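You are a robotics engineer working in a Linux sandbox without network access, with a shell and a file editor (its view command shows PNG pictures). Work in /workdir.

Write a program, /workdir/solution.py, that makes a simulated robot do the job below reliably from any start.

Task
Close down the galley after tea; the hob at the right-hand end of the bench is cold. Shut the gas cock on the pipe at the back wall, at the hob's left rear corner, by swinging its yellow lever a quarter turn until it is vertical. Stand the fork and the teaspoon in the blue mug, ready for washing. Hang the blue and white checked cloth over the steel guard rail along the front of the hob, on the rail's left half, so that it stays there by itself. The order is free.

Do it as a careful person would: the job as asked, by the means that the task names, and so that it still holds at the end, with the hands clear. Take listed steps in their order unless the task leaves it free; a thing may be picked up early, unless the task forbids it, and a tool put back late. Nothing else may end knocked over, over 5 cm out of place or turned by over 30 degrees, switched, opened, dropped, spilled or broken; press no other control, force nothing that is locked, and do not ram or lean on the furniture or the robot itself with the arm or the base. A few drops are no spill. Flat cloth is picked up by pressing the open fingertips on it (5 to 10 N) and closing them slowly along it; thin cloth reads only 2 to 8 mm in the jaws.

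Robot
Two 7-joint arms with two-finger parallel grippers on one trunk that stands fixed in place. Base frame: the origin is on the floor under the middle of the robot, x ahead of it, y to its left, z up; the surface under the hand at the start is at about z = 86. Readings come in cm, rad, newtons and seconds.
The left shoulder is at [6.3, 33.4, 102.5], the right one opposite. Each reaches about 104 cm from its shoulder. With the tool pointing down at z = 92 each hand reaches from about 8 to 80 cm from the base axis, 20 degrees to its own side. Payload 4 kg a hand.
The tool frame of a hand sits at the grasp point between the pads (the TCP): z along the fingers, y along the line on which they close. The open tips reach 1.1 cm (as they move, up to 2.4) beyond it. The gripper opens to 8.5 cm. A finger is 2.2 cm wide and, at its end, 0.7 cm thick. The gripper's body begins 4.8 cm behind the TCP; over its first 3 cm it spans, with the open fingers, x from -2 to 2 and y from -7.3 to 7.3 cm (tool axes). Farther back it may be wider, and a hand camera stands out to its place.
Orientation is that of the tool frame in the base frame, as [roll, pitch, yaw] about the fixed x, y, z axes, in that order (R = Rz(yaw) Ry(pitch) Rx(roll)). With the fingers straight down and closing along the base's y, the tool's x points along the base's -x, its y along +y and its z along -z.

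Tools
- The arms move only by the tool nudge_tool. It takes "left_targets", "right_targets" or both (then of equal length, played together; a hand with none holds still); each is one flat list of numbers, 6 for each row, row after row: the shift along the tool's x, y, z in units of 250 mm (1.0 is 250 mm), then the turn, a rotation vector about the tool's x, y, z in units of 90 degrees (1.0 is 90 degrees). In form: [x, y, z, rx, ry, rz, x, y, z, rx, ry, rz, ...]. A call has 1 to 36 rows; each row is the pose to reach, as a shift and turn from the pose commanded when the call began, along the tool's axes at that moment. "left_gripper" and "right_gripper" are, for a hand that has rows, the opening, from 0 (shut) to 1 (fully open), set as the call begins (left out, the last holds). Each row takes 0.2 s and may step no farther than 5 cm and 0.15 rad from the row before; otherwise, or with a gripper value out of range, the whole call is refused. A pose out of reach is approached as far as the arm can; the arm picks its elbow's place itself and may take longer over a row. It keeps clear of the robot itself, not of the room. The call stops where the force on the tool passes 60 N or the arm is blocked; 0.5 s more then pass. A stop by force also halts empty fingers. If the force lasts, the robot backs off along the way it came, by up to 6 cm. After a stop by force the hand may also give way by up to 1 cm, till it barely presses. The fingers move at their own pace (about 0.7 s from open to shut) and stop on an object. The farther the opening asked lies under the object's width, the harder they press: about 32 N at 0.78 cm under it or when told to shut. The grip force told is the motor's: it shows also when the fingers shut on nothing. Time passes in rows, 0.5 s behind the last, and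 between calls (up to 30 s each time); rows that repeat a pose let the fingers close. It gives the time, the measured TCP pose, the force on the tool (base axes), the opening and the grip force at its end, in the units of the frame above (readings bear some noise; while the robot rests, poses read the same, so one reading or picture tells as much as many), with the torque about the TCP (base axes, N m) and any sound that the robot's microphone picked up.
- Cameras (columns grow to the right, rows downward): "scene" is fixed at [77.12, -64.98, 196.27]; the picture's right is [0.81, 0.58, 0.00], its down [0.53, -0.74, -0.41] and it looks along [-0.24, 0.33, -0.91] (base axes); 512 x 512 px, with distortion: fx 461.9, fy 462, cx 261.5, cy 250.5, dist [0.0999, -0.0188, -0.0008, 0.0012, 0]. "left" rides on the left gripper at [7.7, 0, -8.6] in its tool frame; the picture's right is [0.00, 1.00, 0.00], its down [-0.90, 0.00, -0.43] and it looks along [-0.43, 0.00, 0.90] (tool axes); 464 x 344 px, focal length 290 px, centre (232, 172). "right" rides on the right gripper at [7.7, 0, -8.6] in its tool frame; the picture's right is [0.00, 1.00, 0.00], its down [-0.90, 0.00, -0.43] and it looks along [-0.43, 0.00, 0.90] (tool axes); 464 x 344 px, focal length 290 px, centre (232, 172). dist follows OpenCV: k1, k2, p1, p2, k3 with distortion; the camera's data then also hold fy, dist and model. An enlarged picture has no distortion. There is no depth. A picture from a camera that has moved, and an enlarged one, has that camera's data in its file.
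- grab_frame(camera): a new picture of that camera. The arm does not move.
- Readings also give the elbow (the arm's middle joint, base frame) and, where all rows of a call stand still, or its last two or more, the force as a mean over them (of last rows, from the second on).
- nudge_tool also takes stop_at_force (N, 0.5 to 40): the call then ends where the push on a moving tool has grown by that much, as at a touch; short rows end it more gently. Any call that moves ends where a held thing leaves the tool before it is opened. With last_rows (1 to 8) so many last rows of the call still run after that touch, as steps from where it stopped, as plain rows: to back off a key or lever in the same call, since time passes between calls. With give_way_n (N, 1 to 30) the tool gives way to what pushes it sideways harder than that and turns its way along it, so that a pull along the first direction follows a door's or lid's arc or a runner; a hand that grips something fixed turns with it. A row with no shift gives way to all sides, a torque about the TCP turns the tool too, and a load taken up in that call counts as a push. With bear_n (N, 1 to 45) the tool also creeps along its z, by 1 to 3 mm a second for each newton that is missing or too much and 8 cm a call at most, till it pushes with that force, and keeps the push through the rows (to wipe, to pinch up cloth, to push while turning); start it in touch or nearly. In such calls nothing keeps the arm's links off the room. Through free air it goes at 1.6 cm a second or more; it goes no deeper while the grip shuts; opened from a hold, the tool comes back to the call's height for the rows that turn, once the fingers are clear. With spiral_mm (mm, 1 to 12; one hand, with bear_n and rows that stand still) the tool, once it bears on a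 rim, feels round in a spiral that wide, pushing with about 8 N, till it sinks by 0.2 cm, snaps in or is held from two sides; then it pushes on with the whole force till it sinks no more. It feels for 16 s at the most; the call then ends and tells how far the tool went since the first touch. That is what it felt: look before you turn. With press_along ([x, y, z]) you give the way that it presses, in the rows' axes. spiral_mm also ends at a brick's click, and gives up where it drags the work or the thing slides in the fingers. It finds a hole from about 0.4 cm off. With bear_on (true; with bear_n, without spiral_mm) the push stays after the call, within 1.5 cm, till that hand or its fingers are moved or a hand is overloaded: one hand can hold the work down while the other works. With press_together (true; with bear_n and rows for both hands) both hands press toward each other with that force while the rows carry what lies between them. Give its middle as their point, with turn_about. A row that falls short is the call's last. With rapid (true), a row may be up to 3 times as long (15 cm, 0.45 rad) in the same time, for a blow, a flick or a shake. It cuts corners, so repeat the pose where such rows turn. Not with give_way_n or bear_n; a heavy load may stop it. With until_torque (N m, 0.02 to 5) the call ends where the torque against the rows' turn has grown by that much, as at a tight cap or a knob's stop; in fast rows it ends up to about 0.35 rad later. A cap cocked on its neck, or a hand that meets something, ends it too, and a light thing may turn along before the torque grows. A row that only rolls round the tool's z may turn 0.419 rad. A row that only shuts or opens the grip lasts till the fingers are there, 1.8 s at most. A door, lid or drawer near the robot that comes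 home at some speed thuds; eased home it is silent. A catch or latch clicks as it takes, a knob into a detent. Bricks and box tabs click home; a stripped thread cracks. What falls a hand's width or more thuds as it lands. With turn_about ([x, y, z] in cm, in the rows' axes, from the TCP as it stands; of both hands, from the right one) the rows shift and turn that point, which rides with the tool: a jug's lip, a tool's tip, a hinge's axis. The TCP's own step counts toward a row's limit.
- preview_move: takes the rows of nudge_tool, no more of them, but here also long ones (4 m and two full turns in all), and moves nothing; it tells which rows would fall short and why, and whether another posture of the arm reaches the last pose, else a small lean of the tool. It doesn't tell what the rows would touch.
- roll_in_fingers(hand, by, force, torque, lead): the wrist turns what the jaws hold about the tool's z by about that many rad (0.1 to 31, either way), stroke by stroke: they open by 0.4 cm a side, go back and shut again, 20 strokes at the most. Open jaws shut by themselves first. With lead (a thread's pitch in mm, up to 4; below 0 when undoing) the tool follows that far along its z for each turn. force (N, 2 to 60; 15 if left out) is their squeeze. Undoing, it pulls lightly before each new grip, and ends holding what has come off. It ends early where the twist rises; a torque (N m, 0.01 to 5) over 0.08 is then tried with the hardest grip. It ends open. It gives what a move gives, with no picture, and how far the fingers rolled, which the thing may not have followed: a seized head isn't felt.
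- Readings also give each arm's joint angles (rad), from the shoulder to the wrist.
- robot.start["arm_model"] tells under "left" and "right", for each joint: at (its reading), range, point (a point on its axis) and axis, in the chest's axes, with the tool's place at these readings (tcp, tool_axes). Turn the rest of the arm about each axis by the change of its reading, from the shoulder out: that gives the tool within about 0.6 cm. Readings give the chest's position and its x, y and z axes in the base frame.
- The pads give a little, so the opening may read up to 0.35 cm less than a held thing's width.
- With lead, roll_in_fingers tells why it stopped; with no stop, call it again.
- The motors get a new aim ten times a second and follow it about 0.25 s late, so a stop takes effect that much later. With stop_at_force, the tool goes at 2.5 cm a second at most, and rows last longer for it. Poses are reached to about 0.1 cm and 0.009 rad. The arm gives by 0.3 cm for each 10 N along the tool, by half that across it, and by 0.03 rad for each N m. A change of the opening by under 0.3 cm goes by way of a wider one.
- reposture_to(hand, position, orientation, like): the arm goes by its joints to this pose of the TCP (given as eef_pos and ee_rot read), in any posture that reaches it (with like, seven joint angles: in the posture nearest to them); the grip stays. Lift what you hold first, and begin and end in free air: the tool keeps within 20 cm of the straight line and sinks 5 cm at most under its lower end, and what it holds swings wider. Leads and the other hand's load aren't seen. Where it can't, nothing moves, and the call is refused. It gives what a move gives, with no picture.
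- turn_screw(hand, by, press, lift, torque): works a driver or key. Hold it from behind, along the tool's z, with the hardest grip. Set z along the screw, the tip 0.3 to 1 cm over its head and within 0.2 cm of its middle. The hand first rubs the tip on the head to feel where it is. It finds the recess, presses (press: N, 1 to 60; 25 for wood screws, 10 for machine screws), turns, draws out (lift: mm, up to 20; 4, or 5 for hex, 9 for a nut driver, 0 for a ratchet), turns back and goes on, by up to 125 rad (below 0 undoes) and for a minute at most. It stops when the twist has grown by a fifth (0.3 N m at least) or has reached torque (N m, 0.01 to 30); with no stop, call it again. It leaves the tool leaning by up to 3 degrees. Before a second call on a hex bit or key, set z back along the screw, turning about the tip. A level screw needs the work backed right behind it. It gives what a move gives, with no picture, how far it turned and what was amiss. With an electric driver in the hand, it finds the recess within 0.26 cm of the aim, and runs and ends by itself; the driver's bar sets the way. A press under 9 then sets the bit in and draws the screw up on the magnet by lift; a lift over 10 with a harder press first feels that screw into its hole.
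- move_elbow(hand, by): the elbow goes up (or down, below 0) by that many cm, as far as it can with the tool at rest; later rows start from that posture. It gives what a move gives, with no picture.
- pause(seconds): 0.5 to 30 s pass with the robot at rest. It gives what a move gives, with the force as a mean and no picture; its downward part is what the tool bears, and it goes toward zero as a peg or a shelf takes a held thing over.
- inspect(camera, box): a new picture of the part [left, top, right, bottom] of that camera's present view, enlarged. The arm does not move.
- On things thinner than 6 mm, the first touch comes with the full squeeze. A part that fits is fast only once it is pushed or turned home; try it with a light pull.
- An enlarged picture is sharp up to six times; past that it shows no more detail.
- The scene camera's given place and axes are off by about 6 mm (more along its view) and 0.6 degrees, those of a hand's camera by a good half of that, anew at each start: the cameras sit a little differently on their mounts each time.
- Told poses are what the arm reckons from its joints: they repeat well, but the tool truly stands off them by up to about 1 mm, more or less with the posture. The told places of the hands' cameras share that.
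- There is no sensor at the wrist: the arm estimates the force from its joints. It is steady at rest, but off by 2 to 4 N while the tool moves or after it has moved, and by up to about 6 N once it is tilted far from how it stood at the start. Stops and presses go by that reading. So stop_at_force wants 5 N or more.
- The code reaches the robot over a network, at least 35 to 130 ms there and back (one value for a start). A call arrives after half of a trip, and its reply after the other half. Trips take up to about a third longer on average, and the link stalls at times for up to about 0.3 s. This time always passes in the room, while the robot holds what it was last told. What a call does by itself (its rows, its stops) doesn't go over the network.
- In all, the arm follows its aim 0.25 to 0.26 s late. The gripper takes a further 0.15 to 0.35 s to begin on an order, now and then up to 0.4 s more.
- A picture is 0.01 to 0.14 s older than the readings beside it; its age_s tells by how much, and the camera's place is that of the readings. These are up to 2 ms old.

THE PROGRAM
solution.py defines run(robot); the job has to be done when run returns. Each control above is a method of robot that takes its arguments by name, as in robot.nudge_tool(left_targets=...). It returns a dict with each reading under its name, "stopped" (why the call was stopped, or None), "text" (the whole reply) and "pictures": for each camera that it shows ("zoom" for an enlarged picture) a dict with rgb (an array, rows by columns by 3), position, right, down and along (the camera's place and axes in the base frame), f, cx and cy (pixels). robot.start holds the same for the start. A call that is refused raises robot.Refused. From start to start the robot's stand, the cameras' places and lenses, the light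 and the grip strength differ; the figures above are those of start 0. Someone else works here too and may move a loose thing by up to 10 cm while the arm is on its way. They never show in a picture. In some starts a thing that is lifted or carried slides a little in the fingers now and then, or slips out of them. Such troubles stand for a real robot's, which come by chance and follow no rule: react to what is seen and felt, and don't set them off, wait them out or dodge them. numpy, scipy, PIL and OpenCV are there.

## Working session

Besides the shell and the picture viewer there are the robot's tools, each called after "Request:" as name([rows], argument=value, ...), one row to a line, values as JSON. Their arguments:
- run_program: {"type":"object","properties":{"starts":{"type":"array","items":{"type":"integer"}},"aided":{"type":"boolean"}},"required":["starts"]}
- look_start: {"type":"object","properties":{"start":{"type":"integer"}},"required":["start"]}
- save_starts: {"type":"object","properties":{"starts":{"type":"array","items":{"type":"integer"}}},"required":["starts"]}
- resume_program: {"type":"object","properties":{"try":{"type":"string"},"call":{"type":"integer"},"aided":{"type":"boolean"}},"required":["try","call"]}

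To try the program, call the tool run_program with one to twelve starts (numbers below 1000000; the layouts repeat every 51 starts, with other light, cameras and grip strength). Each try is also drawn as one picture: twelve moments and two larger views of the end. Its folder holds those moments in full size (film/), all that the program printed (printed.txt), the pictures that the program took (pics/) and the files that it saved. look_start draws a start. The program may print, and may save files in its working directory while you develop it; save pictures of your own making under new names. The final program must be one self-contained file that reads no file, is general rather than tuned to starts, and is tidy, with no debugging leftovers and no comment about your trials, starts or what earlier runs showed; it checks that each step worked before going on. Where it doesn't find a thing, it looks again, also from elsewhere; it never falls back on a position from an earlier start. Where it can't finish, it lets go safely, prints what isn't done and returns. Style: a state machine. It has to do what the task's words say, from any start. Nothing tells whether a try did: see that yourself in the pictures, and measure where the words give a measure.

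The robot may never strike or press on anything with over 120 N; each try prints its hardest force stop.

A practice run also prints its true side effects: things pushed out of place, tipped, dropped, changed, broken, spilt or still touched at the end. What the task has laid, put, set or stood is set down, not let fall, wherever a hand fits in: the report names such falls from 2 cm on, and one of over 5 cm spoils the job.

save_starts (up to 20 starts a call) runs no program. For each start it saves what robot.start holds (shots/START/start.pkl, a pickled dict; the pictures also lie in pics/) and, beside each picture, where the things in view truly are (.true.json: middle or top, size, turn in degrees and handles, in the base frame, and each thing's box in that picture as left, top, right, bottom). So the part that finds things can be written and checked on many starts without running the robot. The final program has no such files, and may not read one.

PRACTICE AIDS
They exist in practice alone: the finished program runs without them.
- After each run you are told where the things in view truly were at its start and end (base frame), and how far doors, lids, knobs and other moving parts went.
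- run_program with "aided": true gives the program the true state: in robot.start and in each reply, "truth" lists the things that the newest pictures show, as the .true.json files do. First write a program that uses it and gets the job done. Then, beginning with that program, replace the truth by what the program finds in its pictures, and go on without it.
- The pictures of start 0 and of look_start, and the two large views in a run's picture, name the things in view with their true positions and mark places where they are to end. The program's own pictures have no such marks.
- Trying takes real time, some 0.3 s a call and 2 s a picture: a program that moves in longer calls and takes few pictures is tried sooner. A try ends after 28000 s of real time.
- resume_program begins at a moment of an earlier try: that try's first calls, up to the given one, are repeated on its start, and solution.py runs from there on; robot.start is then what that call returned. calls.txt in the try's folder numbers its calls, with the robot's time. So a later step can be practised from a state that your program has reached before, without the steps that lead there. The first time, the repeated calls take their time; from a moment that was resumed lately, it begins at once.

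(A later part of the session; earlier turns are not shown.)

View /workdir/dev/s1.png

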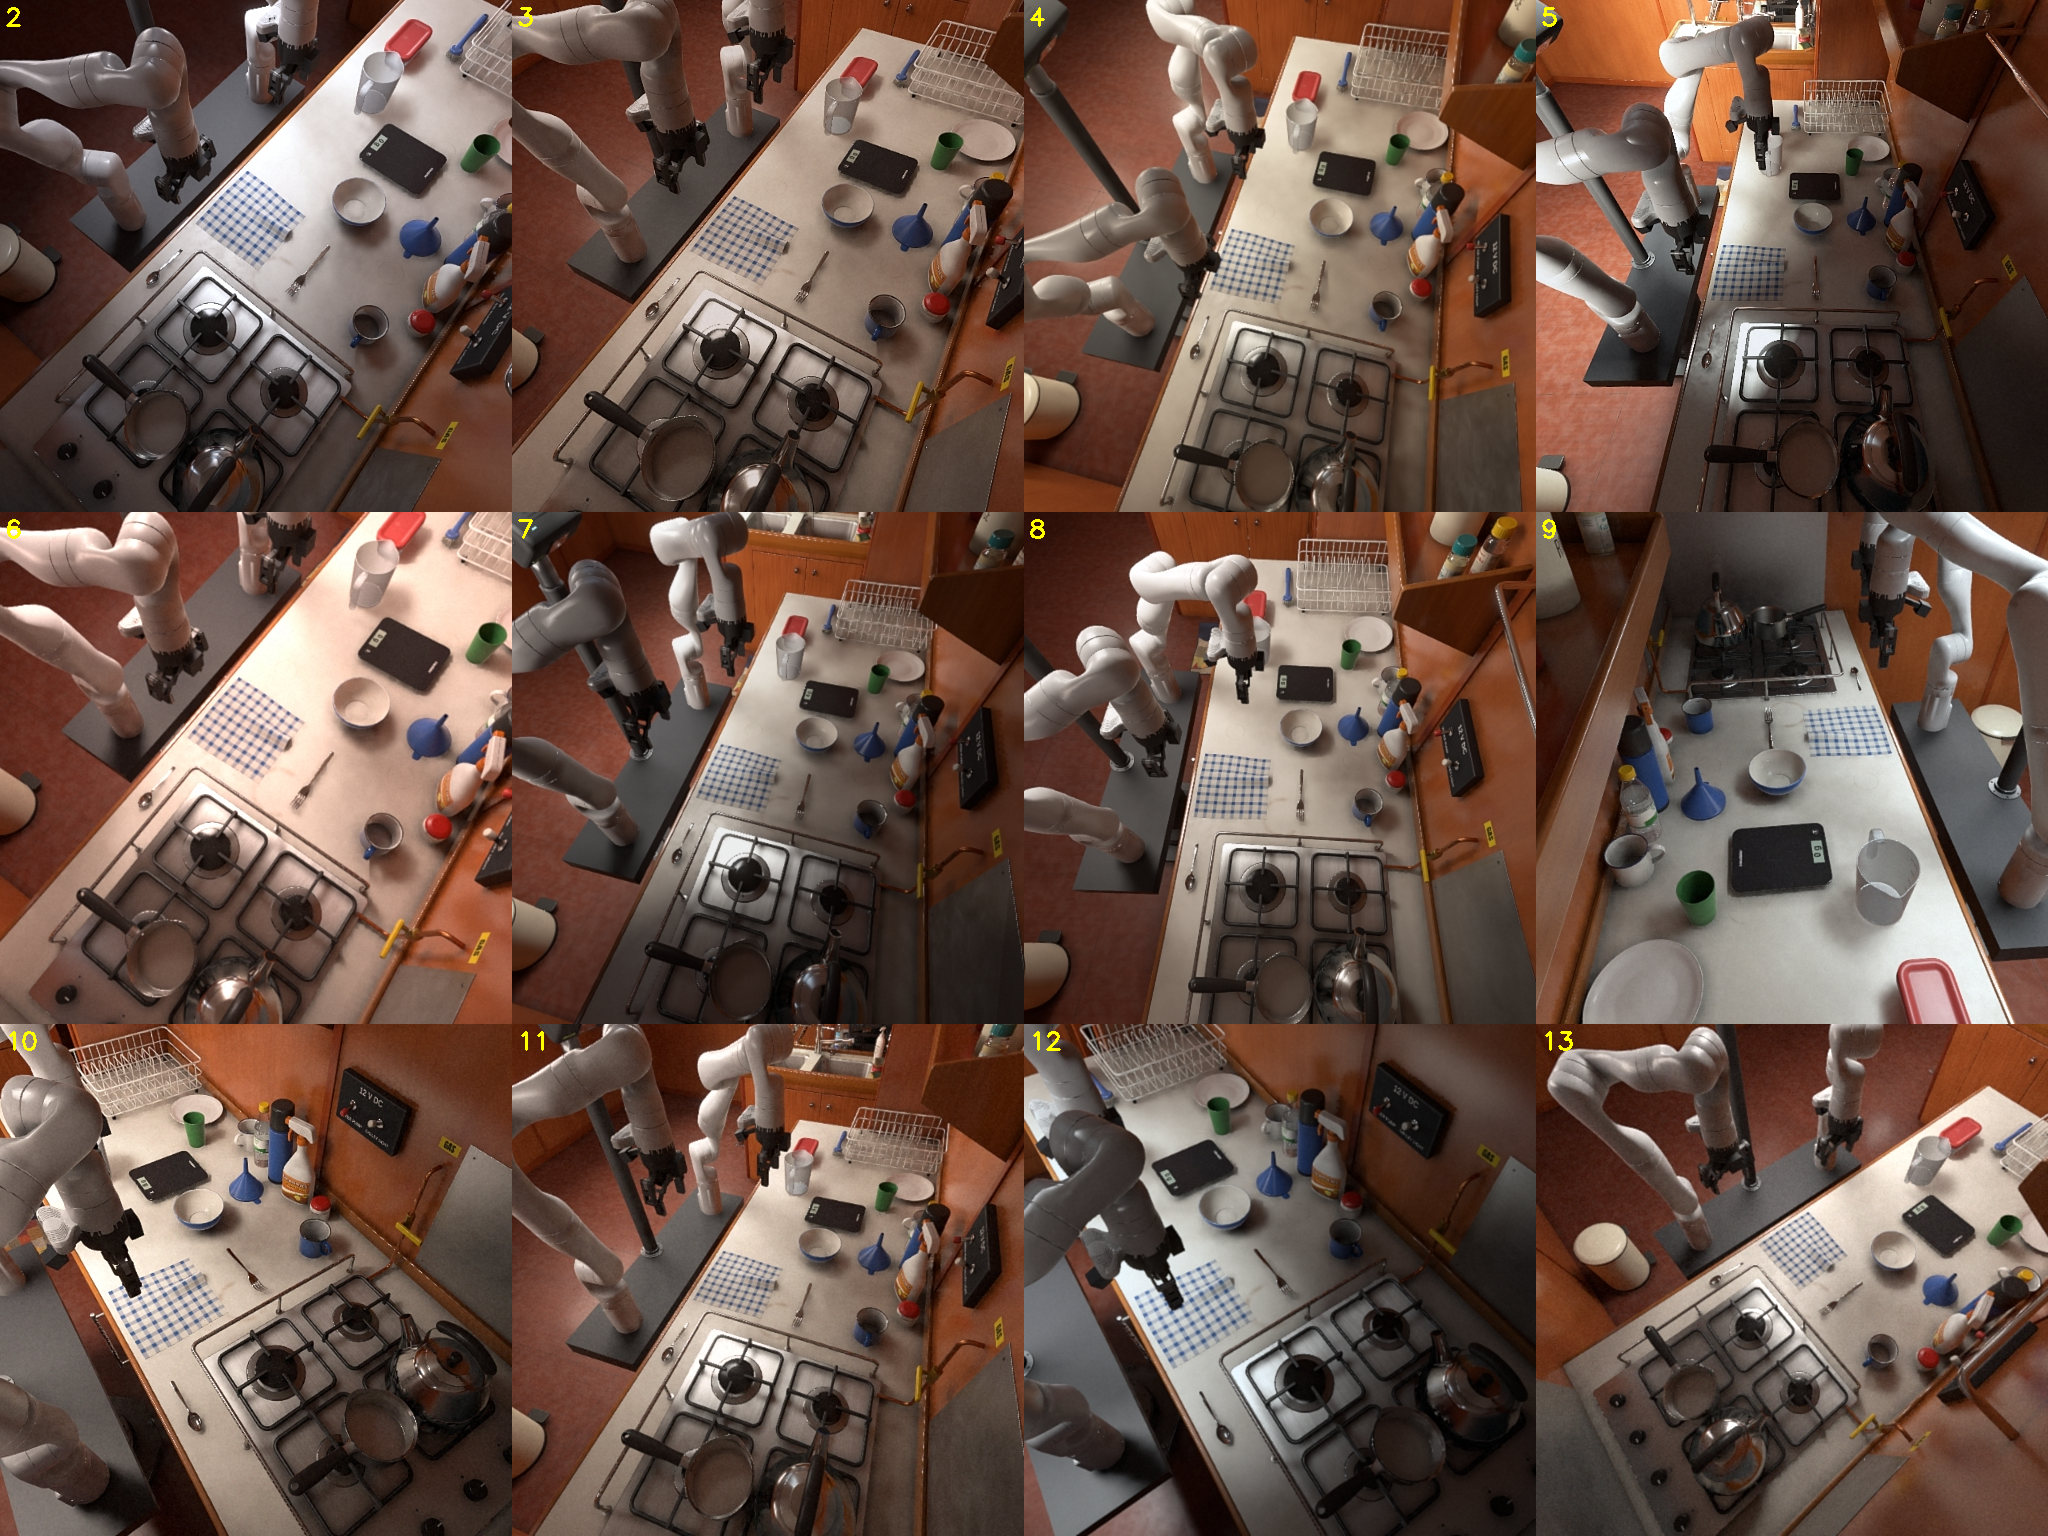

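View /workdir/dev/s2.png

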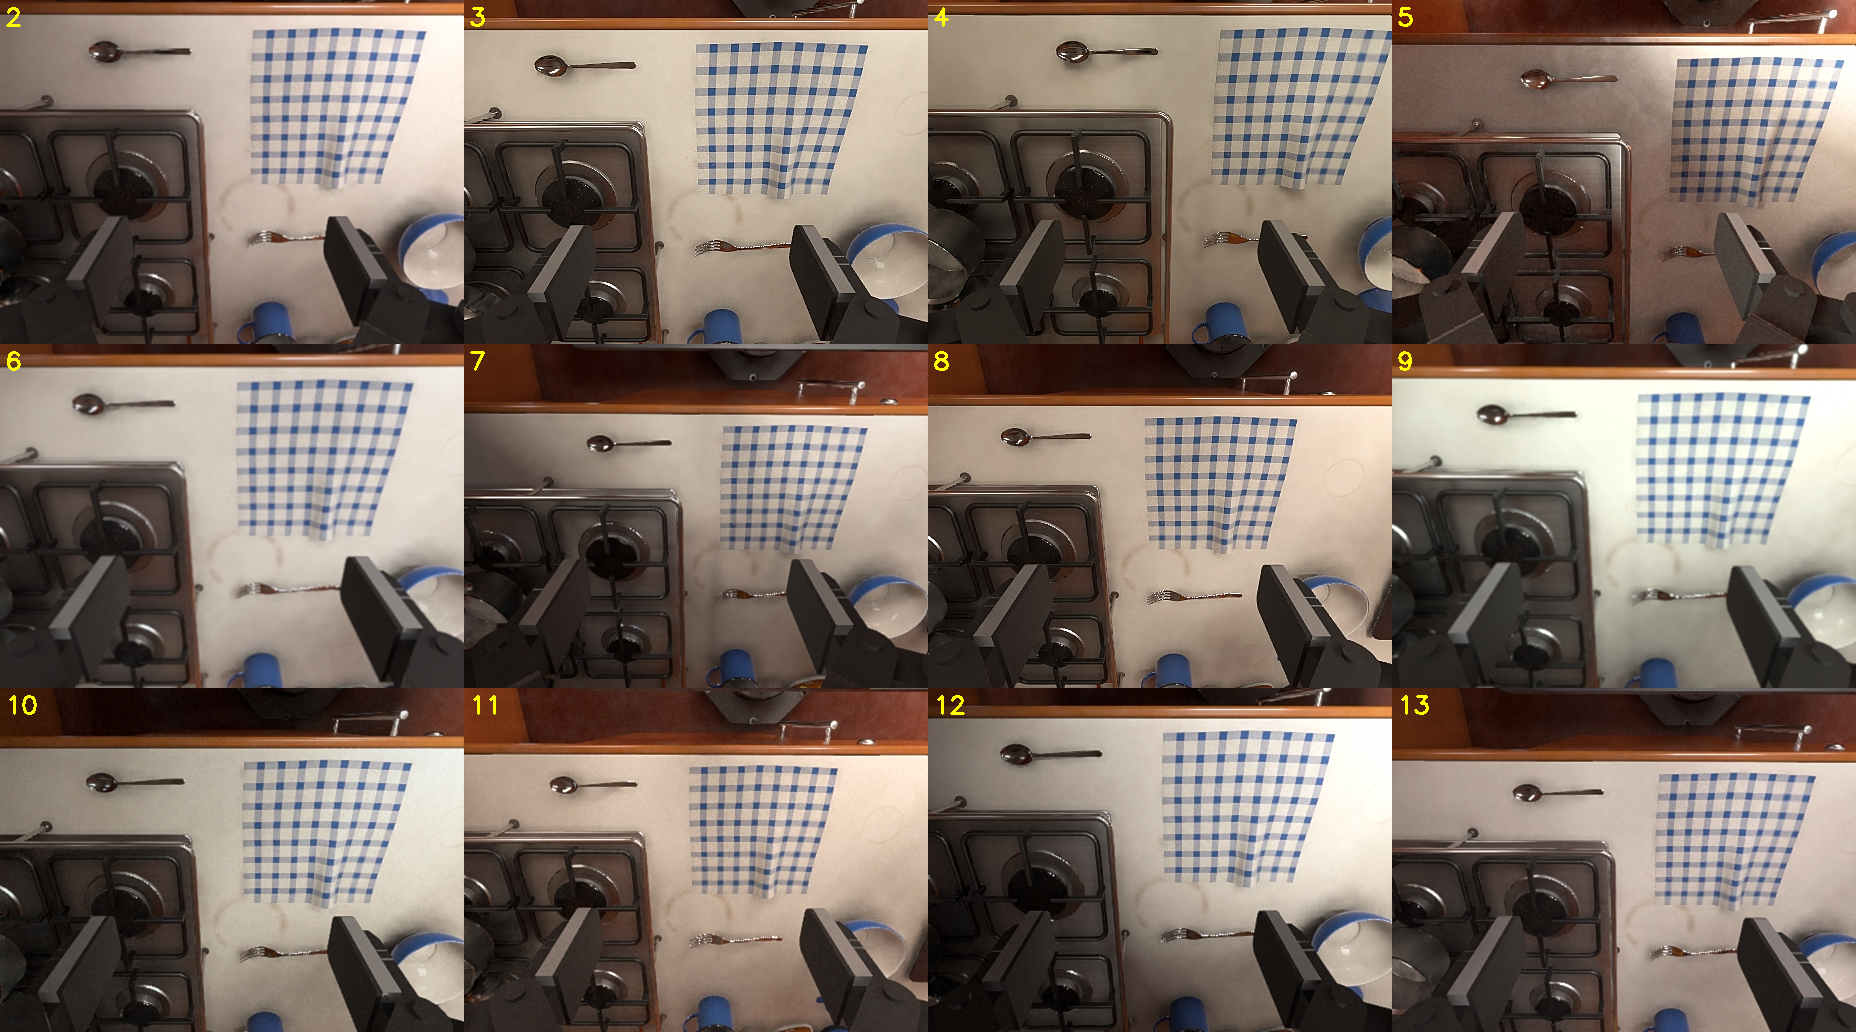

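```bash
cd /workdir; python3 - <<'E'
import pickle, json
for s in range(40):
    st=pickle.load(open(f'shots/{s}/start.pkl','rb'))
    print(s,st['right_joint angles'],st['right_elbow'],'|',st['left_joint angles'])
names=set()
for s in range(40):
    for c in ['scene','right','left']:
        for t in json.load(open(f'shots/{s}/pics/000_{c}.true.json'))['things']:
            if t['name'] not in names:
                names.add(t['name']); print(s,c,t)
E
```

```text
0 [-1.297, 0.379, -1.951, 1.382, 0.37, 1.885, 2.58] [8.68, -47.79, 141.8] | [0.658, 0.557, -0.002, 0.565, 0.0, 2.018, 2.482]
1 [1.656, -0.195, 1.246, 1.381, 0.192, 1.82, 2.773] [7.59, -40.5, 143.89] | [0.621, 0.216, -0.07, 1.094, 0.016, 1.834, 2.456]
2 [-0.995, 0.36, -1.723, 1.3, 0.375, 1.876, 2.522] [12.7, -45.62, 142.11] | [0.602, 0.267, -0.162, 1.028, 0.044, 1.848, 2.395]
3 [1.648, -0.244, 1.178, 1.396, 0.234, 1.834, 2.726] [7.7, -42.5, 143.4] | [0.862, 0.424, 0.141, 0.688, -0.066, 2.033, 2.381]
4 [-0.99, 0.361, -1.721, 1.299, 0.375, 1.876, 2.52] [12.81, -45.59, 142.11] | [0.583, 0.248, -0.164, 1.054, 0.042, 1.843, 2.41]
5 [1.086, -0.185, 0.831, 1.447, 0.14, 1.82, 2.915] [3.31, -39.8, 143.9] | [0.518, 0.473, -0.188, 0.724, 0.093, 1.951, 2.489]
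6 [1.641, -0.267, 1.147, 1.405, 0.253, 1.841, 2.705] [7.6, -43.5, 143.2] | [0.689, 0.428, -0.234, 0.684, 0.108, 2.039, 2.286]
7 [1.524, -0.232, 0.81, 1.281, 0.185, 2.014, 2.494] [6.3, -42.18, 143.51] | [0.756, 0.291, 0.073, 0.894, -0.024, 1.957, 2.449]
8 [1.55, -0.169, 0.895, 1.295, 0.143, 1.95, 2.534] [6.61, -39.59, 143.99] | [0.668, 0.552, 0.035, 0.578, -0.021, 2.014, 2.494]
9 [-1.272, 0.374, -1.93, 1.374, 0.368, 1.883, 2.578] [9.01, -47.61, 141.9] | [0.876, 0.449, 0.068, 0.754, -0.031, 1.943, 2.318]
10 [1.592, -0.19, 0.913, 1.435, 0.157, 1.82, 2.492] [6.91, -40.39, 143.91] | [0.597, 0.257, -0.155, 1.044, 0.04, 1.843, 2.407]
11 [1.635, -0.22, 0.902, 1.29, 0.188, 1.984, 2.473] [7.31, -41.7, 143.6] | [0.642, 0.559, -0.051, 0.564, 0.03, 2.018, 2.47]
12 [1.632, -0.278, 1.129, 1.407, 0.264, 1.85, 2.697] [7.6, -43.9, 143.1] | [0.757, 0.483, -0.202, 0.618, 0.105, 2.046, 2.253]
13 [1.382, -0.229, 0.721, 1.388, 0.159, 1.922, 2.522] [5.0, -42.1, 143.61] | [0.742, 0.272, 0.037, 1.016, -0.01, 1.852, 2.433]
14 [1.681, -0.48, 0.925, 1.47, 0.405, 1.946, 2.48] [8.8, -51.8, 139.99] | [0.738, 0.36, -0.009, 0.728, 0.002, 2.051, 2.398]
15 [-1.613, -0.342, -0.991, 1.426, -0.3, 1.894, -2.592] [5.81, -18.39, 141.91] | [0.623, 0.539, -0.068, 0.6, 0.037, 2.002, 2.477]
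16 [-0.955, 0.337, -1.655, 1.286, 0.351, 1.864, 2.541] [12.71, -44.6, 142.4] | [0.703, 0.267, -0.017, 1.023, 0.005, 1.85, 2.424]
17 [1.869, -0.442, 1.08, 1.412, 0.415, 1.922, 2.459] [12.0, -49.51, 140.81] | [0.6, 0.274, -0.173, 1.018, 0.049, 1.85, 2.386]
18 [-0.14, -0.005, 0.138, 1.346, 0.0, 1.803, -2.864] [5.81, -33.52, 144.58] | [0.899, 0.454, 0.115, 0.744, -0.054, 1.946, 2.325]
19 [1.758, -0.407, 1.061, 1.426, 0.372, 1.901, 2.532] [9.8, -48.7, 141.29] | [0.707, 0.555, 0.136, 0.571, -0.08, 2.018, 2.519]
20 [1.124, -0.208, 0.846, 1.452, 0.161, 1.824, 2.894] [3.1, -40.7, 143.81] | [0.661, 0.552, 0.014, 0.576, -0.009, 2.012, 2.489]
21 [1.407, -0.23, 0.733, 1.358, 0.166, 1.953, 2.517] [5.22, -42.2, 143.51] | [0.681, 0.6, -0.007, 0.49, 0.005, 2.051, 2.457]
22 [1.635, -0.148, 1.288, 1.37, 0.147, 1.81, 2.826] [7.4, -38.5, 144.2] | [0.607, 0.536, -0.101, 0.607, 0.058, 1.997, 2.47]
23 [1.719, -0.44, 0.997, 1.447, 0.387, 1.922, 2.508] [9.4, -50.1, 140.81] | [0.585, 0.499, -0.089, 0.672, 0.047, 1.972, 2.498]
24 [-1.272, -0.227, -0.871, 1.438, -0.176, 1.843, -2.775] [2.4, -23.71, 143.4] | [0.908, 0.48, 0.166, 0.616, -0.087, 2.046, 2.344]
25 [1.642, -0.211, 0.92, 1.292, 0.183, 1.974, 2.48] [7.41, -41.2, 143.7] | [0.62, 0.511, -0.026, 0.648, 0.014, 1.983, 2.505]
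26 [1.693, -0.466, 0.948, 1.464, 0.401, 1.936, 2.492] [8.99, -51.21, 140.29] | [0.709, 0.405, -0.145, 0.691, 0.063, 2.047, 2.33]
27 [-1.276, -0.218, -0.894, 1.435, -0.175, 1.841, -2.796] [2.49, -24.12, 143.5] | [0.878, 0.454, 0.072, 0.744, -0.033, 1.946, 2.314]
28 [1.59, -0.178, 0.922, 1.429, 0.147, 1.817, 2.503] [6.9, -39.9, 144.01] | [0.642, 0.513, 0.026, 0.644, -0.014, 1.984, 2.517]
29 [1.222, -0.244, 0.595, 1.292, 0.154, 2.051, 2.571] [3.2, -42.5, 143.42] | [0.682, 0.599, 0.01, 0.494, -0.009, 2.049, 2.463]
30 [1.019, -0.148, 0.799, 1.433, 0.11, 1.812, 2.944] [3.6, -38.3, 144.21] | [0.829, 0.428, -0.003, 0.785, 0.003, 1.927, 2.311]
31 [2.185, -0.525, 1.164, 1.34, 0.525, 1.972, 2.285] [18.6, -49.31, 139.19] | [0.618, 0.541, -0.084, 0.6, 0.049, 2.002, 2.471]
32 [-1.07, 0.389, -1.82, 1.328, 0.396, 1.89, 2.505] [12.2, -47.1, 141.59] | [0.707, 0.379, -0.119, 0.757, 0.047, 2.009, 2.344]
33 [-1.295, 0.339, -1.895, 1.372, 0.337, 1.866, 2.623] [8.3, -46.31, 142.4] | [0.63, 0.51, 0.0, 0.648, 0.0, 1.981, 2.512]
34 [1.587, -0.148, 0.948, 1.19, 0.136, 2.039, 2.56] [6.91, -38.71, 144.19] | [0.632, 0.209, -0.049, 1.101, 0.01, 1.831, 2.464]
35 [-1.091, 0.403, -1.854, 1.337, 0.408, 1.897, 2.492] [12.21, -47.7, 141.39] | [0.646, 0.539, -0.005, 0.599, 0.003, 2.002, 2.492]
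36 [-0.134, -0.003, 0.14, 1.344, 0.0, 1.803, -2.868] [5.81, -33.49, 144.6] | [0.808, 0.443, -0.005, 0.646, 0.002, 2.051, 2.33]
37 [2.087, -0.485, 1.159, 1.361, 0.478, 1.946, 2.351] [16.19, -49.19, 139.99] | [0.639, 0.206, -0.035, 1.105, 0.007, 1.831, 2.47]
38 [1.368, -0.269, 0.667, 1.295, 0.185, 2.049, 2.508] [4.52, -43.69, 143.08] | [0.749, 0.37, -0.005, 0.719, 0.002, 2.051, 2.389]
39 [1.857, -0.188, 1.114, 1.19, 0.188, 2.028, 2.475] [8.9, -39.81, 143.9] | [0.649, 0.218, -0.037, 1.087, 0.007, 1.834, 2.459]
0 scene {'name': 'gas cock', 'centre': [94.4, -44.7, 105.0], 'handles': [[94.3, -46.8, 105.0]], 'moves': 'turns', 'axis': [1.0, 0.0, 0.0], 'pivot': [97.3, -42.0, 105.0], 'now': 90.0, 'shut_open': [0.0, 90.0], 'box': [391, 414, 424, 457]}
0 scene {'name': 'fork', 'centre': [63.0, -20.0, 87.1], 'size': [19.5, 2.5, 2.2], 'yaw': -90.0, 'tilt': 0, 'foot_top_z': [86.0, 88.2], 'handles': [[63.0, -17.3, 86.7]], 'box': [297, 246, 343, 304]}
0 scene {'name': 'mug blue', 'top': [84.0, -24.0, 86.4], 'size': [5.7, 5.7], 'yaw': -90.0}
0 scene {'name': 'teaspoon', 'centre': [31.0, -45.0, 86.7], 'size': [14.0, 2.9, 1.4], 'yaw': -90.0, 'tilt': 0, 'foot_top_z': [86.0, 87.4], 'handles': [[31.0, -43.1, 86.7]], 'box': [141, 258, 180, 300]}
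0 scene {'name': 'dish cloth', 'centre': [40.0, -17.9, 86.2], 'corners': [[51.9, -29.3, 86.1], [51.9, -7.0, 86.1], [28.4, -5.9, 86.3], [28.2, -29.6, 86.1]], 'top_z': 88.1, 'own_corners': [[28.4, -5.9, 86.3], [28.2, -29.6, 86.1], [51.9, -29.3, 86.1], [51.9, -7.0, 86.1]], 'lies_open': 0.97, 'box': [192, 169, 313, 277]}
0 scene {'name': 'cereal bowl', 'centre': [62.0, 3.5, 89.4], 'size': [15.0, 14.8, 6.8], 'yaw': -90.0, 'tilt': 0, 'foot_top_z': [86.0, 92.8], 'box': [341, 170, 401, 222]}
0 scene {'name': 'kitchen scale tare button', 'centre': [54.4, 21.5, 87.9], 'handles': [[54.4, 21.5, 88.1]], 'moves': 'slides', 'axis': [0.0, 0.0, -1.0], 'now': -0.0, 'shut_open': [0.0, 0.2], 'box': [373, 143, 380, 148]}
15 scene {'name': 'kitchen scale', 'centre': [63.0, 27.0, 86.9], 'size': [17.0, 22.0, 1.8], 'yaw': -90.0, 'tilt': 0, 'foot_top_z': [86.0, 87.8], 'box': [310, 153, 382, 199]}
```

```bash
cd /workdir; cat > dev/lib0.py <<'E'
import math
import numpy as np
import cv2
from scipy.spatial.transform import Rotation as Rot

def unit(v):
    v = np.asarray(v, float)
    return v / np.linalg.norm(v)

def frame(z, x):
    z = unit(z); x = np.asarray(x, float); x = unit(x - z * (x @ z))
    return np.column_stack([x, np.cross(z, x), z])

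def aim(azimuth, lift, roll=0.0):
    """tool pointing `lift` degrees up from straight down toward azimuth, camera outside"""
    a, l = math.radians(azimuth), math.radians(lift)
    h = np.array([math.cos(a), math.sin(a), 0.0]); up = np.array([0, 0, 1.0])
    R = frame(h * math.sin(l) - up * math.cos(l), h * math.cos(l) + up * math.sin(l))
    return R @ Rot.from_rotvec([0, 0, math.radians(roll)]).as_matrix()

class Kin:
    def __init__(self, start, side):
        m = start['arm_model'][side]
        self.at = np.array(m['at']); self.range = np.array(m['range'])
        A = np.array(start['chest axes']).T; c = np.array(start['chest position'])
        self.point = np.array(m['point']) @ A.T + c
        self.axis = np.array([unit(A @ a) for a in m['axis']])
        self.tcp = A @ m['tcp'] + c
        self.R = Rot.from_matrix(A @ np.array(m['tool_axes']).T).as_matrix()
    def fk(self, q):
        R, t = np.eye(3), np.zeros(3); pts, axs = [], []
        for p, a, d in zip(self.point, self.axis, np.asarray(q) - self.at):
            pts.append(R @ p + t); axs.append(R @ a)
            Ri = Rot.from_rotvec(a * d).as_matrix()
            t = t + R @ (p - Ri @ p); R = R @ Ri
        return R @ self.tcp + t, R @ self.R, np.array(pts), np.array(axs)
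    def ik(self, p, R, q0, rest=None, n=80):
        q = np.array(q0, float)
        for i in range(n):
            pp, RR, pts, axs = self.fk(q)
            e = np.r_[(p - pp) / 50, Rot.from_matrix(R @ RR.T).as_rotvec()]
            J = np.vstack([np.cross(axs, pp - pts).T / 50, axs.T])
            Ji = J.T @ np.linalg.inv(J @ J.T + 1e-3 * np.eye(6))
            dq = Ji @ e
            if rest is not None and i < n - 15:
                dq += (np.eye(7) - Ji @ J) @ (0.3 * (np.array(rest) - q) * [0, 0, 1, 0, .3, 0, 0])
            q = np.clip(q + dq * min(1, 0.3 / (abs(dq).max() + 1e-9)), self.range[:, 0] + .03, self.range[:, 1] - .03)
        return q, np.linalg.norm(e[:3]) * 50, np.linalg.norm(e[3:])

class Arm:
    def __init__(self, robot, side, state):
        self.robot, self.side, self.state = robot, side, state
        self.kin = Kin(robot.start, side)
    @property
    def r(self): return self.state['r']
    @property
    def p(self): return np.array(self.r[self.side + '_eef_pos'])
    @property
    def R(self): return Rot.from_euler('xyz', self.r[self.side + '_ee_rot']).as_matrix()
    @property
    def q(self): return np.array(self.r[self.side + '_joint angles'])
    @property
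    def F(self): return np.array(self.r[self.side + '_wrist_force'])
    @property
    def opening(self): return self.r[self.side + '_opening']
    def note(self, r, what=''):
        if self.side + '_eef_pos' in r: self.state['r'] = r
        print(what, self.side, 't', r.get('clock'), 'p', self.p, 'F', self.F, 'T', self.r[self.side+'_torque'], 'open', self.opening, 'g', self.r[self.side+'_gripper_force'], 'q', self.q, 'stop', r.get('stopped'))
        return r
    def rows(self, poses, step=4.0, turn=0.12):
        p0, R0 = self.p, self.R; pa, Ra = p0, R0; rows = []
        for pb, Rb in poses:
            pb = np.asarray(pb, float); w = Rot.from_matrix(Ra.T @ Rb).as_rotvec()
            n = max(1, math.ceil(np.linalg.norm(pb - pa) / step), math.ceil(np.linalg.norm(w) / turn))
            for i in range(1, n + 1):
                p = pa + (pb - pa) * i / n; R = Ra @ Rot.from_rotvec(w * i / n).as_matrix()
                rows.append((p, R))
            pa, Ra = pb, Rb
        return rows
    def send(self, rows, grip=None, **kw):
        p0, R0 = self.p, self.R
        flat = [float(v) for p, R in rows for v in np.r_[R0.T @ (p - p0) / 25, Rot.from_matrix(R0.T @ R).as_rotvec() / (math.pi / 2)]]
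        a = {self.side + '_targets': flat}
        if grip is not None: a[self.side + '_gripper'] = float(grip)
        return self.note(self.robot.nudge_tool(**a, **kw))
    def path(self, poses, grip=None, step=4.0, turn=0.12, **kw):
        rows = self.rows(poses, step, turn)
        while rows:
            n = 36 if turn * 36 < 3 else int(3 / turn)
            r = self.send(rows[:n], grip, **kw); rows = rows[n:]
            if r['stopped']: break
        return r
    def move(self, p=None, R=None, **kw):
        return self.path([(self.p if p is None else p, self.R if R is None else R)], **kw)
    def grip(self, g, n=1, **kw):
        return self.send([(self.p, self.R)] * n, g, **kw)
    def posture(self, p, R, like=None):
        if like is None:
            sh = self.kin.point[1]; az = math.atan2(p[1] - sh[1], p[0] - sh[0]) * self.kin.axis[0][2]
            like, e1, e2 = self.kin.ik(np.array(p, float), R, [az, .3, 0, 1.3, 0, 1.4, 0], rest=np.zeros(7))
            print('like', like.round(2), e1, e2)
        return self.note(self.robot.reposture_to(hand=self.side, position=[float(v) for v in p], orientation=[float(v) for v in Rot.from_matrix(R).as_euler('xyz')], like=[float(v) for v in like]))
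    def look(self):
        return self.robot.grab_frame(camera=self.side)['pictures'][self.side]
np.set_printoptions(precision=2, suppress=True, linewidth=200)
E
cat > dev/exp1.py <<'E'
def run(robot):
    st={'r':robot.start}
    R=Arm(robot,'right',st); L=Arm(robot,'left',st)
    r=robot.inspect(camera='scene', box=[350,360,500,510]); print(r['text']); print({k:v for k,v in r['pictures']['zoom'].items() if k!='rgb'}, r['pictures']['zoom']['rgb'].shape)
    robot.inspect(camera='scene', box=[340,270,440,370])
    r=L.move([35,30,120]); print(r['text'], list(r['pictures']))
    r=R.posture([45,-35,118],aim(0,20)); print(r['text'])
    r=robot.grab_frame(camera='right'); print(r['text'], r.keys())
    R.move([55,-40,115],aim(0,60)); R.look()
    R.move([65,-42,112],aim(0,90)); R.look()
    R.move([75,-44,108],aim(0,100)); R.look()
    R.move([60,-42,125],aim(0,110)); R.look()
    R.move([72,-24,112],aim(0,50)); R.look()
    R.move([50,-45,115],aim(0,0)); R.look()
    R.move([40,-45,108],aim(-90,45)); R.look()
E
cat dev/lib0.py dev/exp1.py > solution.py
python3 - <<'E'
import pickle,sys
sys.path.insert(0,'dev')
from lib0 import *
st=pickle.load(open('shots/0/start.pkl','rb'))
k=Kin(st,'right')
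for p,R in [([45,-35,118],aim(0,20)),([55,-40,115],aim(0,60)),([65,-42,112],aim(0,90)),([75,-44,108],aim(0,100)),([60,-42,125],aim(0,110)),([72,-24,112],aim(0,50)),([50,-45,115],aim(0,0)),([40,-45,108],aim(-90,45)),([94,-47,105],aim(0,90)),([84,-24,100],aim(0,90)),([84,-24,100],aim(0,60))]:
    q,e1,e2=k.ik(np.array(p,float),R,[0,.3,0,1.3,0,1.4,0],rest=np.zeros(7))
    pts=k.fk(q)[2]
    print(p,q,round(e1,2),round(e2,3),'elbow',pts[3],'wrist',pts[5])
E
```

```text
[45, -35, 118] [-0.07 -0.07  0.    1.55 -0.03  1.31  0.08] 0.0 0.0 elbow [  3.11 -33.33 144.45] wrist [ 34.41 -35.01 147.08]
[55, -40, 115] [-0.18 -0.12  0.11  2.15 -1.22  0.26  1.37] 0.0 0.0 elbow [  0.9  -32.6  144.24] wrist [ 28.19 -40.   130.46]
[65, -42, 112] [-0.32  0.42 -0.01  2.32  0.34 -1.19 -0.13] 0.0 0.0 elbow [ 22.04 -38.97 140.91] wrist [ 34.05 -42.01 112.  ]
[75, -44, 108] [-0.27  0.78  0.01  2.02  0.28 -1.42 -0.1 ] 0.0 0.0 elbow [ 34.42 -41.53 132.3 ] wrist [ 44.52 -44.01 102.62]
[60, -42, 125] [ 2.8  -1.99  0.    2.38 -0.32 -1.59  3.01] 0.0 0.0 elbow [ 42.31 -45.5   85.3 ] wrist [ 30.92 -41.99 114.4 ]
[72, -24, 112] [ 0.27  0.33  0.09  1.58  0.33  0.39 -0.45] 0.0 0.0 elbow [ 19.19 -29.84 142.3 ] wrist [ 48.29 -24.01 131.89]
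[50, -45, 115] [-0.27  0.35 -0.    1.09 -0.    1.7   0.27] 0.0 0.0 elbow [ 19.75 -37.35 142.  ] wrist [ 49.99 -45.01 145.95]
[40, -45, 108] [ 0.3   0.17  0.03  1.86  0.75  1.43 -2.08] 0.0 0.0 elbow [ 13.09 -31.35 143.91] wrist [ 40.01 -23.12 129.89]
[94, -47, 105] [-0.24  0.99  0.    1.3   0.36 -0.75 -0.27] 0.0 0.0 elbow [ 39.93 -41.91 125.7 ] wrist [ 63.05 -47.01 105.  ]
[84, -24, 100] [ 0.18  0.92 -0.    1.74 -0.21 -1.1   0.1 ] 0.0 0.0 elbow [ 39.02 -27.41 127.94] wrist [ 53.05 -24.01  99.99]
[84, -24, 100] [ 0.33  0.71  0.27  1.54 -0.19 -0.12 -0.02] 0.0 0.0 elbow [ 32.08 -24.58 134.4 ] wrist [ 57.19 -24.01 115.47]
```

```bash
cd /workdir; sed -i 's/R.move(\[60,-42,125\],aim(0,110))/R.move([68,-42,115],aim(0,100))/' dev/exp1.py; cat dev/lib0.py dev/exp1.py > solution.py
```

```text
(no output)
```

Request:
run_program(starts=[0])

```text
start 0: the program ran to its end; ended at 26 s after 19 calls; force stops 0; side effects: none; picture: runs/004_start0/film.png
truly, at the start (base frame, cm): gas cock middle [94.4, -44.7, 105.0], turned to 90.0 degrees (shut 0.0, open 90.0); fork middle [63.0, -20.0, 87.1], turned -90.0 degrees; mug blue top [84.0, -24.0, 86.4], turned -90.0 degrees; teaspoon middle [31.0, -45.0, 86.7], turned -90.0 degrees; dish cloth middle [40.0, -17.9, 86.2], its own corners [[28.4, -5.9, 86.3], [28.2, -29.6, 86.1], [51.9, -29.3, 86.1], [51.9, -7.0, 86.1]], 97% lying open; cereal bowl middle [62.0, 3.5, 89.4], turned -90.0 degrees; kitchen scale tare button middle [54.4, 21.5, 87.9], slid to -0.0 (shut 0.0, open 0.2)
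truly, at the end (base frame, cm): gas cock middle [94.4, -44.7, 105.0], turned to 90.0 degrees (shut 0.0, open 90.0); fork middle [63.0, -20.0, 87.1], turned -90.0 degrees; mug blue top [84.0, -24.0, 86.4], turned -90.0 degrees; teaspoon middle [31.0, -45.0, 86.7], turned -90.0 degrees; dish cloth middle [40.0, -17.9, 86.2], its own corners [[28.4, -5.9, 86.3], [28.2, -29.6, 86.1], [51.9, -29.3, 86.1], [51.9, -7.0, 86.1]], 97% lying open; measuring jug middle [43.0, 38.5, 93.2], turned -90.0 degrees; milk pan middle [52.5, -73.2, 95.7], turned -180.0 degrees; kitchen scale tare button middle [54.4, 21.5, 87.9], slid to -0.0 (shut 0.0, open 0.2); kitchen scale middle [63.0, 27.0, 86.9], turned -90.0 degrees; lid middle [40.0, 63.0, 91.9], turned -90.0 degrees
truly, parts that move: gas cock turns from 0 (shut) to 90 (open) degrees: 90 at the start, 90 to 90 on the way, 90 at the end; kitchen scale tare button slides from 0 (shut) to 2 (open) mm: -0 at the start, -0 to -0 on the way, -0 at the end; galley light switch turns from 0 (shut) to 40 (open) degrees: 0 at the start, 0 to 0 on the way, 0 at the end; water pump switch turns from 0 (shut) to 40 (open) degrees: 40 at the start, 40 to 40 on the way, 40 at the end; dial turns from 0 (shut) to 355 (open) degrees: 0 at the start, 0 to 0 on the way, 0 at the end; spray bottle trigger turns from 0 (shut) to 20 (open) degrees: -0 at the start, -0 to -0 on the way, -0 at the end

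right_ee_rot: [3.14, 0.0, 3.142]
right_wrist_force: [1.0, -1.3, 0.1]
right_torque: [0.09, 0.21, -0.03]
right_opening: 8.51
right_gripper_force: 0.0
right_joint angles: [-1.297, 0.379, -1.951, 1.382, 0.37, 1.885, 2.58]
right_elbow: [8.68, -47.79, 141.8]
left joints allow a turn about the tool's z of: [0.0, -6.109]
chest position: [-0.01, 0.01, 102.47]
chest axes: [[1.0, 0.0001, 0.0], [-0.0001, 1.0, 0.0], [0.0, 0.0, 1.0]] []
like [-0.07 -0.07  0.    1.55 -0.03  1.31  0.08] 3.1776437161565096e-14 1.6562108217002816e-16
 right t 10.4 p [ 44.98 -34.99 118.04] F [-0.1 -0.6 -2.2] T [-0.08, -0.08, 0.03] open 8.51 g 0.0 q [-0.07 -0.07  0.01  1.56 -0.03  1.3   0.08] stop None
clock: 10.4
left_eef_pos: [34.98, 29.95, 120.03]
left_ee_rot: [-3.14, 0.001, -3.142]
left_wrist_force: [0.5, 0.6, 0.9]
left_torque: [-0.1, 0.04, 0.05]
left_opening: 8.51
left_gripper_force: 0.1
left_joint angles: [0.23, -0.044, 0.122, 1.407, 0.003, 1.775, 3.035]
left_elbow: [4.4, 33.9, 144.51]
right_eef_pos: [44.98, -34.99, 118.04]
right_ee_rot: [3.141, -0.351, 0.001]
right_wrist_force: [-0.1, -0.6, -2.2]
right_torque: [-0.08, -0.08, 0.03]
right_opening: 8.51
right_gripper_force: 0.0
right_joint angles: [-0.07, -0.07, 0.005, 1.557, -0.026, 1.304, 0.079]
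right_elbow: [3.01, -33.3, 144.51]
chest position: [-0.01, 0.01, 102.47]
chest axes: [[1.0, 0.0, 0.0], [0.0, 1.0, 0.0], [0.0, 0.0, 1.0]]
taken dict_keys(['stopped', 'text', 'taken', 'pictures'])
 right t 12.6 p [ 55.04 -40.01 114.9 ] F [-2.8 -3.2 -4. ] T [0.16, -0.66, 0.41] open 8.51 g 0.1 q [ 0.52 -0.18  0.7   2.16 -0.75  0.13  0.94] stop None
 right t 14.9 p [ 65.03 -41.96 112.05] F [-2.7 -5.8 -5.7] T [-0.16, -0.85, 1.03] open 8.51 g 0.0 q [ 1.9  -0.94  1.75  2.34 -0.02 -1.03  0.93] stop None
 right t 16.2 p [ 74.93 -44.05 107.98] F [-4.  -5.7 -3.9] T [-0.25, -0.51, 0.91] open 8.51 g 0.0 q [ 2.09 -1.28  1.92  2.05  0.36 -1.09  0.96] stop None
 right t 17.4 p [ 67.98 -42.01 115.06] F [-1.5 -5.9 -5.8] T [-0.29, -0.87, 0.86] open 8.51 g 0.1 q [ 1.99 -1.07  1.78  2.27  0.15 -1.16  0.96] stop None
 right t 20.3 p [ 72.06 -24.06 112.02] F [-3.1 -3.2 -3.8] T [0.26, -0.69, 0.28] open 8.51 g 0.0 q [ 2.56 -0.55  1.95  1.61 -1.84 -0.76  2.04] stop None
 right t 22.5 p [ 50.02 -44.95 115.01] F [ 1.6  0.3 -0.2] T [-0.01, 0.41, -0.06] open 8.51 g 0.1 q [ 2.16 -0.66  1.62  1.13 -2.44 -1.87  2.87] stop None
 right t 26.3 p [ 40.02 -45.09 108.02] F [-0.6  0.5  3. ] T [0.26, -0.05, -0.03] open 8.51 g 0.0 q [ 2.5  -0.3   2.04  1.89 -2.21 -1.62  0.87] stop None
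```

```bash
cd /workdir; ls runs/004_start0 runs/004_start0/pics; cat runs/004_start0/calls.txt | cut -c1-200; head -c 1500 runs/004_start0/printed.txt; cat > dev/mont.py <<'E'
import sys, cv2, numpy as np, os
out=sys.argv[1]; n=int(sys.argv[2]); sc=float(sys.argv[3]); fs=sys.argv[4:]
ims=[cv2.imread(f) for f in fs]
ims=[cv2.resize(i,None,fx=sc,fy=sc,interpolation=cv2.INTER_AREA if sc<1 else cv2.INTER_CUBIC) for i in ims]
H=max(i.shape[0] for i in ims); W=max(i.shape[1] for i in ims)
o=[]
for f,i in zip(fs,ims):
    c=np.zeros((H,W,3),np.uint8); c[:i.shape[0],:i.shape[1]]=i
    t=f.split('/'); t=(t[1]+' ' if len(t)>2 else '')+os.path.basename(f)[:-4]
    cv2.putText(c,t,(4,14),0,0.45,(0,0,0),3);cv2.putText(c,t,(4,14),0,0.45,(0,255,255),1); o.append(c)
while len(o)%n: o.append(np.zeros_like(o[0]))
cv2.imwrite(out,np.vstack([np.hstack(o[i:i+n]) for i in range(0,len(o),n)]))
E
python3 dev/mont.py dev/m.png 4 1 $(ls runs/004_start0/pics/*right.png | grep -v 000_); python3 dev/mont.py dev/m2.png 2 1 $(ls runs/004_start0/pics/*zoom*.png)
```

```text
runs/004_start0:
calls.txt
film
film.png
pics
printed.txt
solution.py

runs/004_start0/pics:
000_left.json
000_left.png
000_right.json
000_right.png
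000_scene.json
000_scene.png
001_zoom.json
001_zoom.png
002_zoom.json
002_zoom.png
006_right.json
006_right.png
008_right.json
008_right.png
010_right.json
010_right.png
013_right.json
013_right.png
015_right.json
015_right.png
017_right.json
017_right.png
020_right.json
020_right.png
022_right.json
022_right.png
1 0.1 s inspect
2 0.1 s inspect
3 2.5 s nudge_tool
4 10.4 s reposture_to
5 10.5 s grab_frame
6 12.6 s nudge_tool
7 12.7 s grab_frame
8 14.9 s nudge_tool
9 15.0 s grab_frame
10 16.2 s nudge_tool
11 16.2 s grab_frame
12 17.4 s nudge_tool
13 17.5 s grab_frame
14 20.3 s nudge_tool
15 20.4 s grab_frame
16 22.5 s nudge_tool
17 22.6 s grab_frame
18 26.3 s nudge_tool
19 26.3 s grab_frame
3.51 times; it has an f, cx and cy of its own
{'position': array([ 77.12, -64.98, 196.27]), 'right': array([0.81, 0.58, 0.  ]), 'down': array([ 0.53, -0.74, -0.41]), 'along': array([-0.24,  0.33, -0.91]), 'f': 1622.7, 'cx': -301.3, 'cy': -373.5, 'age_s': 0.106} (512, 512, 3)
 left t 2.5 p [ 34.94  30.   120.04] F [0.2 0.9 0. ] T [-0.22, -0.01, 0.19] open 8.51 g 0.1 q [ 0.23 -0.04  0.12  1.41  0.    1.77  3.04] stop None
clock: 2.5
left_eef_pos: [34.94, 30.0, 120.04]
left_ee_rot: [-3.138, 0.001, -3.142]
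left_wrist_force: [0.2, 0.9, 0.0]
left_torque: [-0.22, -0.01, 0.19]
left_opening: 8.51
left_gripper_force: 0.1
left_joint angles: [0.229, -0.045, 0.124, 1.408, 0.002, 1.775, 3.037]
left_elbow: [4.3, 33.9, 144.51]
right_eef_pos: [33.62, -31.4, 120.79]
right_ee_rot: [3.14, 0.0, 3.142]
right_wrist_force: [1.0, -1.3, 0.1]
right_torque: [0.09, 0.21, -0.03]
right_opening: 8.51
right_gripper_force: 0.0
right_joint angles: [-1.297, 0.379, -1.951, 1.382, 0.37, 1.885, 2.58]
right_elbow: [8.68, -47.79, 141.8]
left joints allow a turn about the tool's z of: [0.0, -6.109]
chest position: [-0.01, 0.01, 102.47]
chest axes: [[1.0, 0.0001, 0.0], [-0.0001, 1.0, 0.0], [0.0, 0.0, 1.0]] []
like [-0.07 -0.07  0.    1.55 -0.03  1.31  0.08] 3.1776437161565096e-14 1.6562108217002816e-16
 right t 10.4 p [ 44.98 -34.99 118.04] F [-0.1 -0.6 -2.2] T [-0.08, -0.08, 0.03] open 8.51 g 0.0 q [-0.07 -0.07  0.01  1.56 -0.03  1.3   0.08] stop None
clock: 10.4
left_eef_pos: [34.98, 29.95, 120.03]
left_ee_rot: [-3.
```

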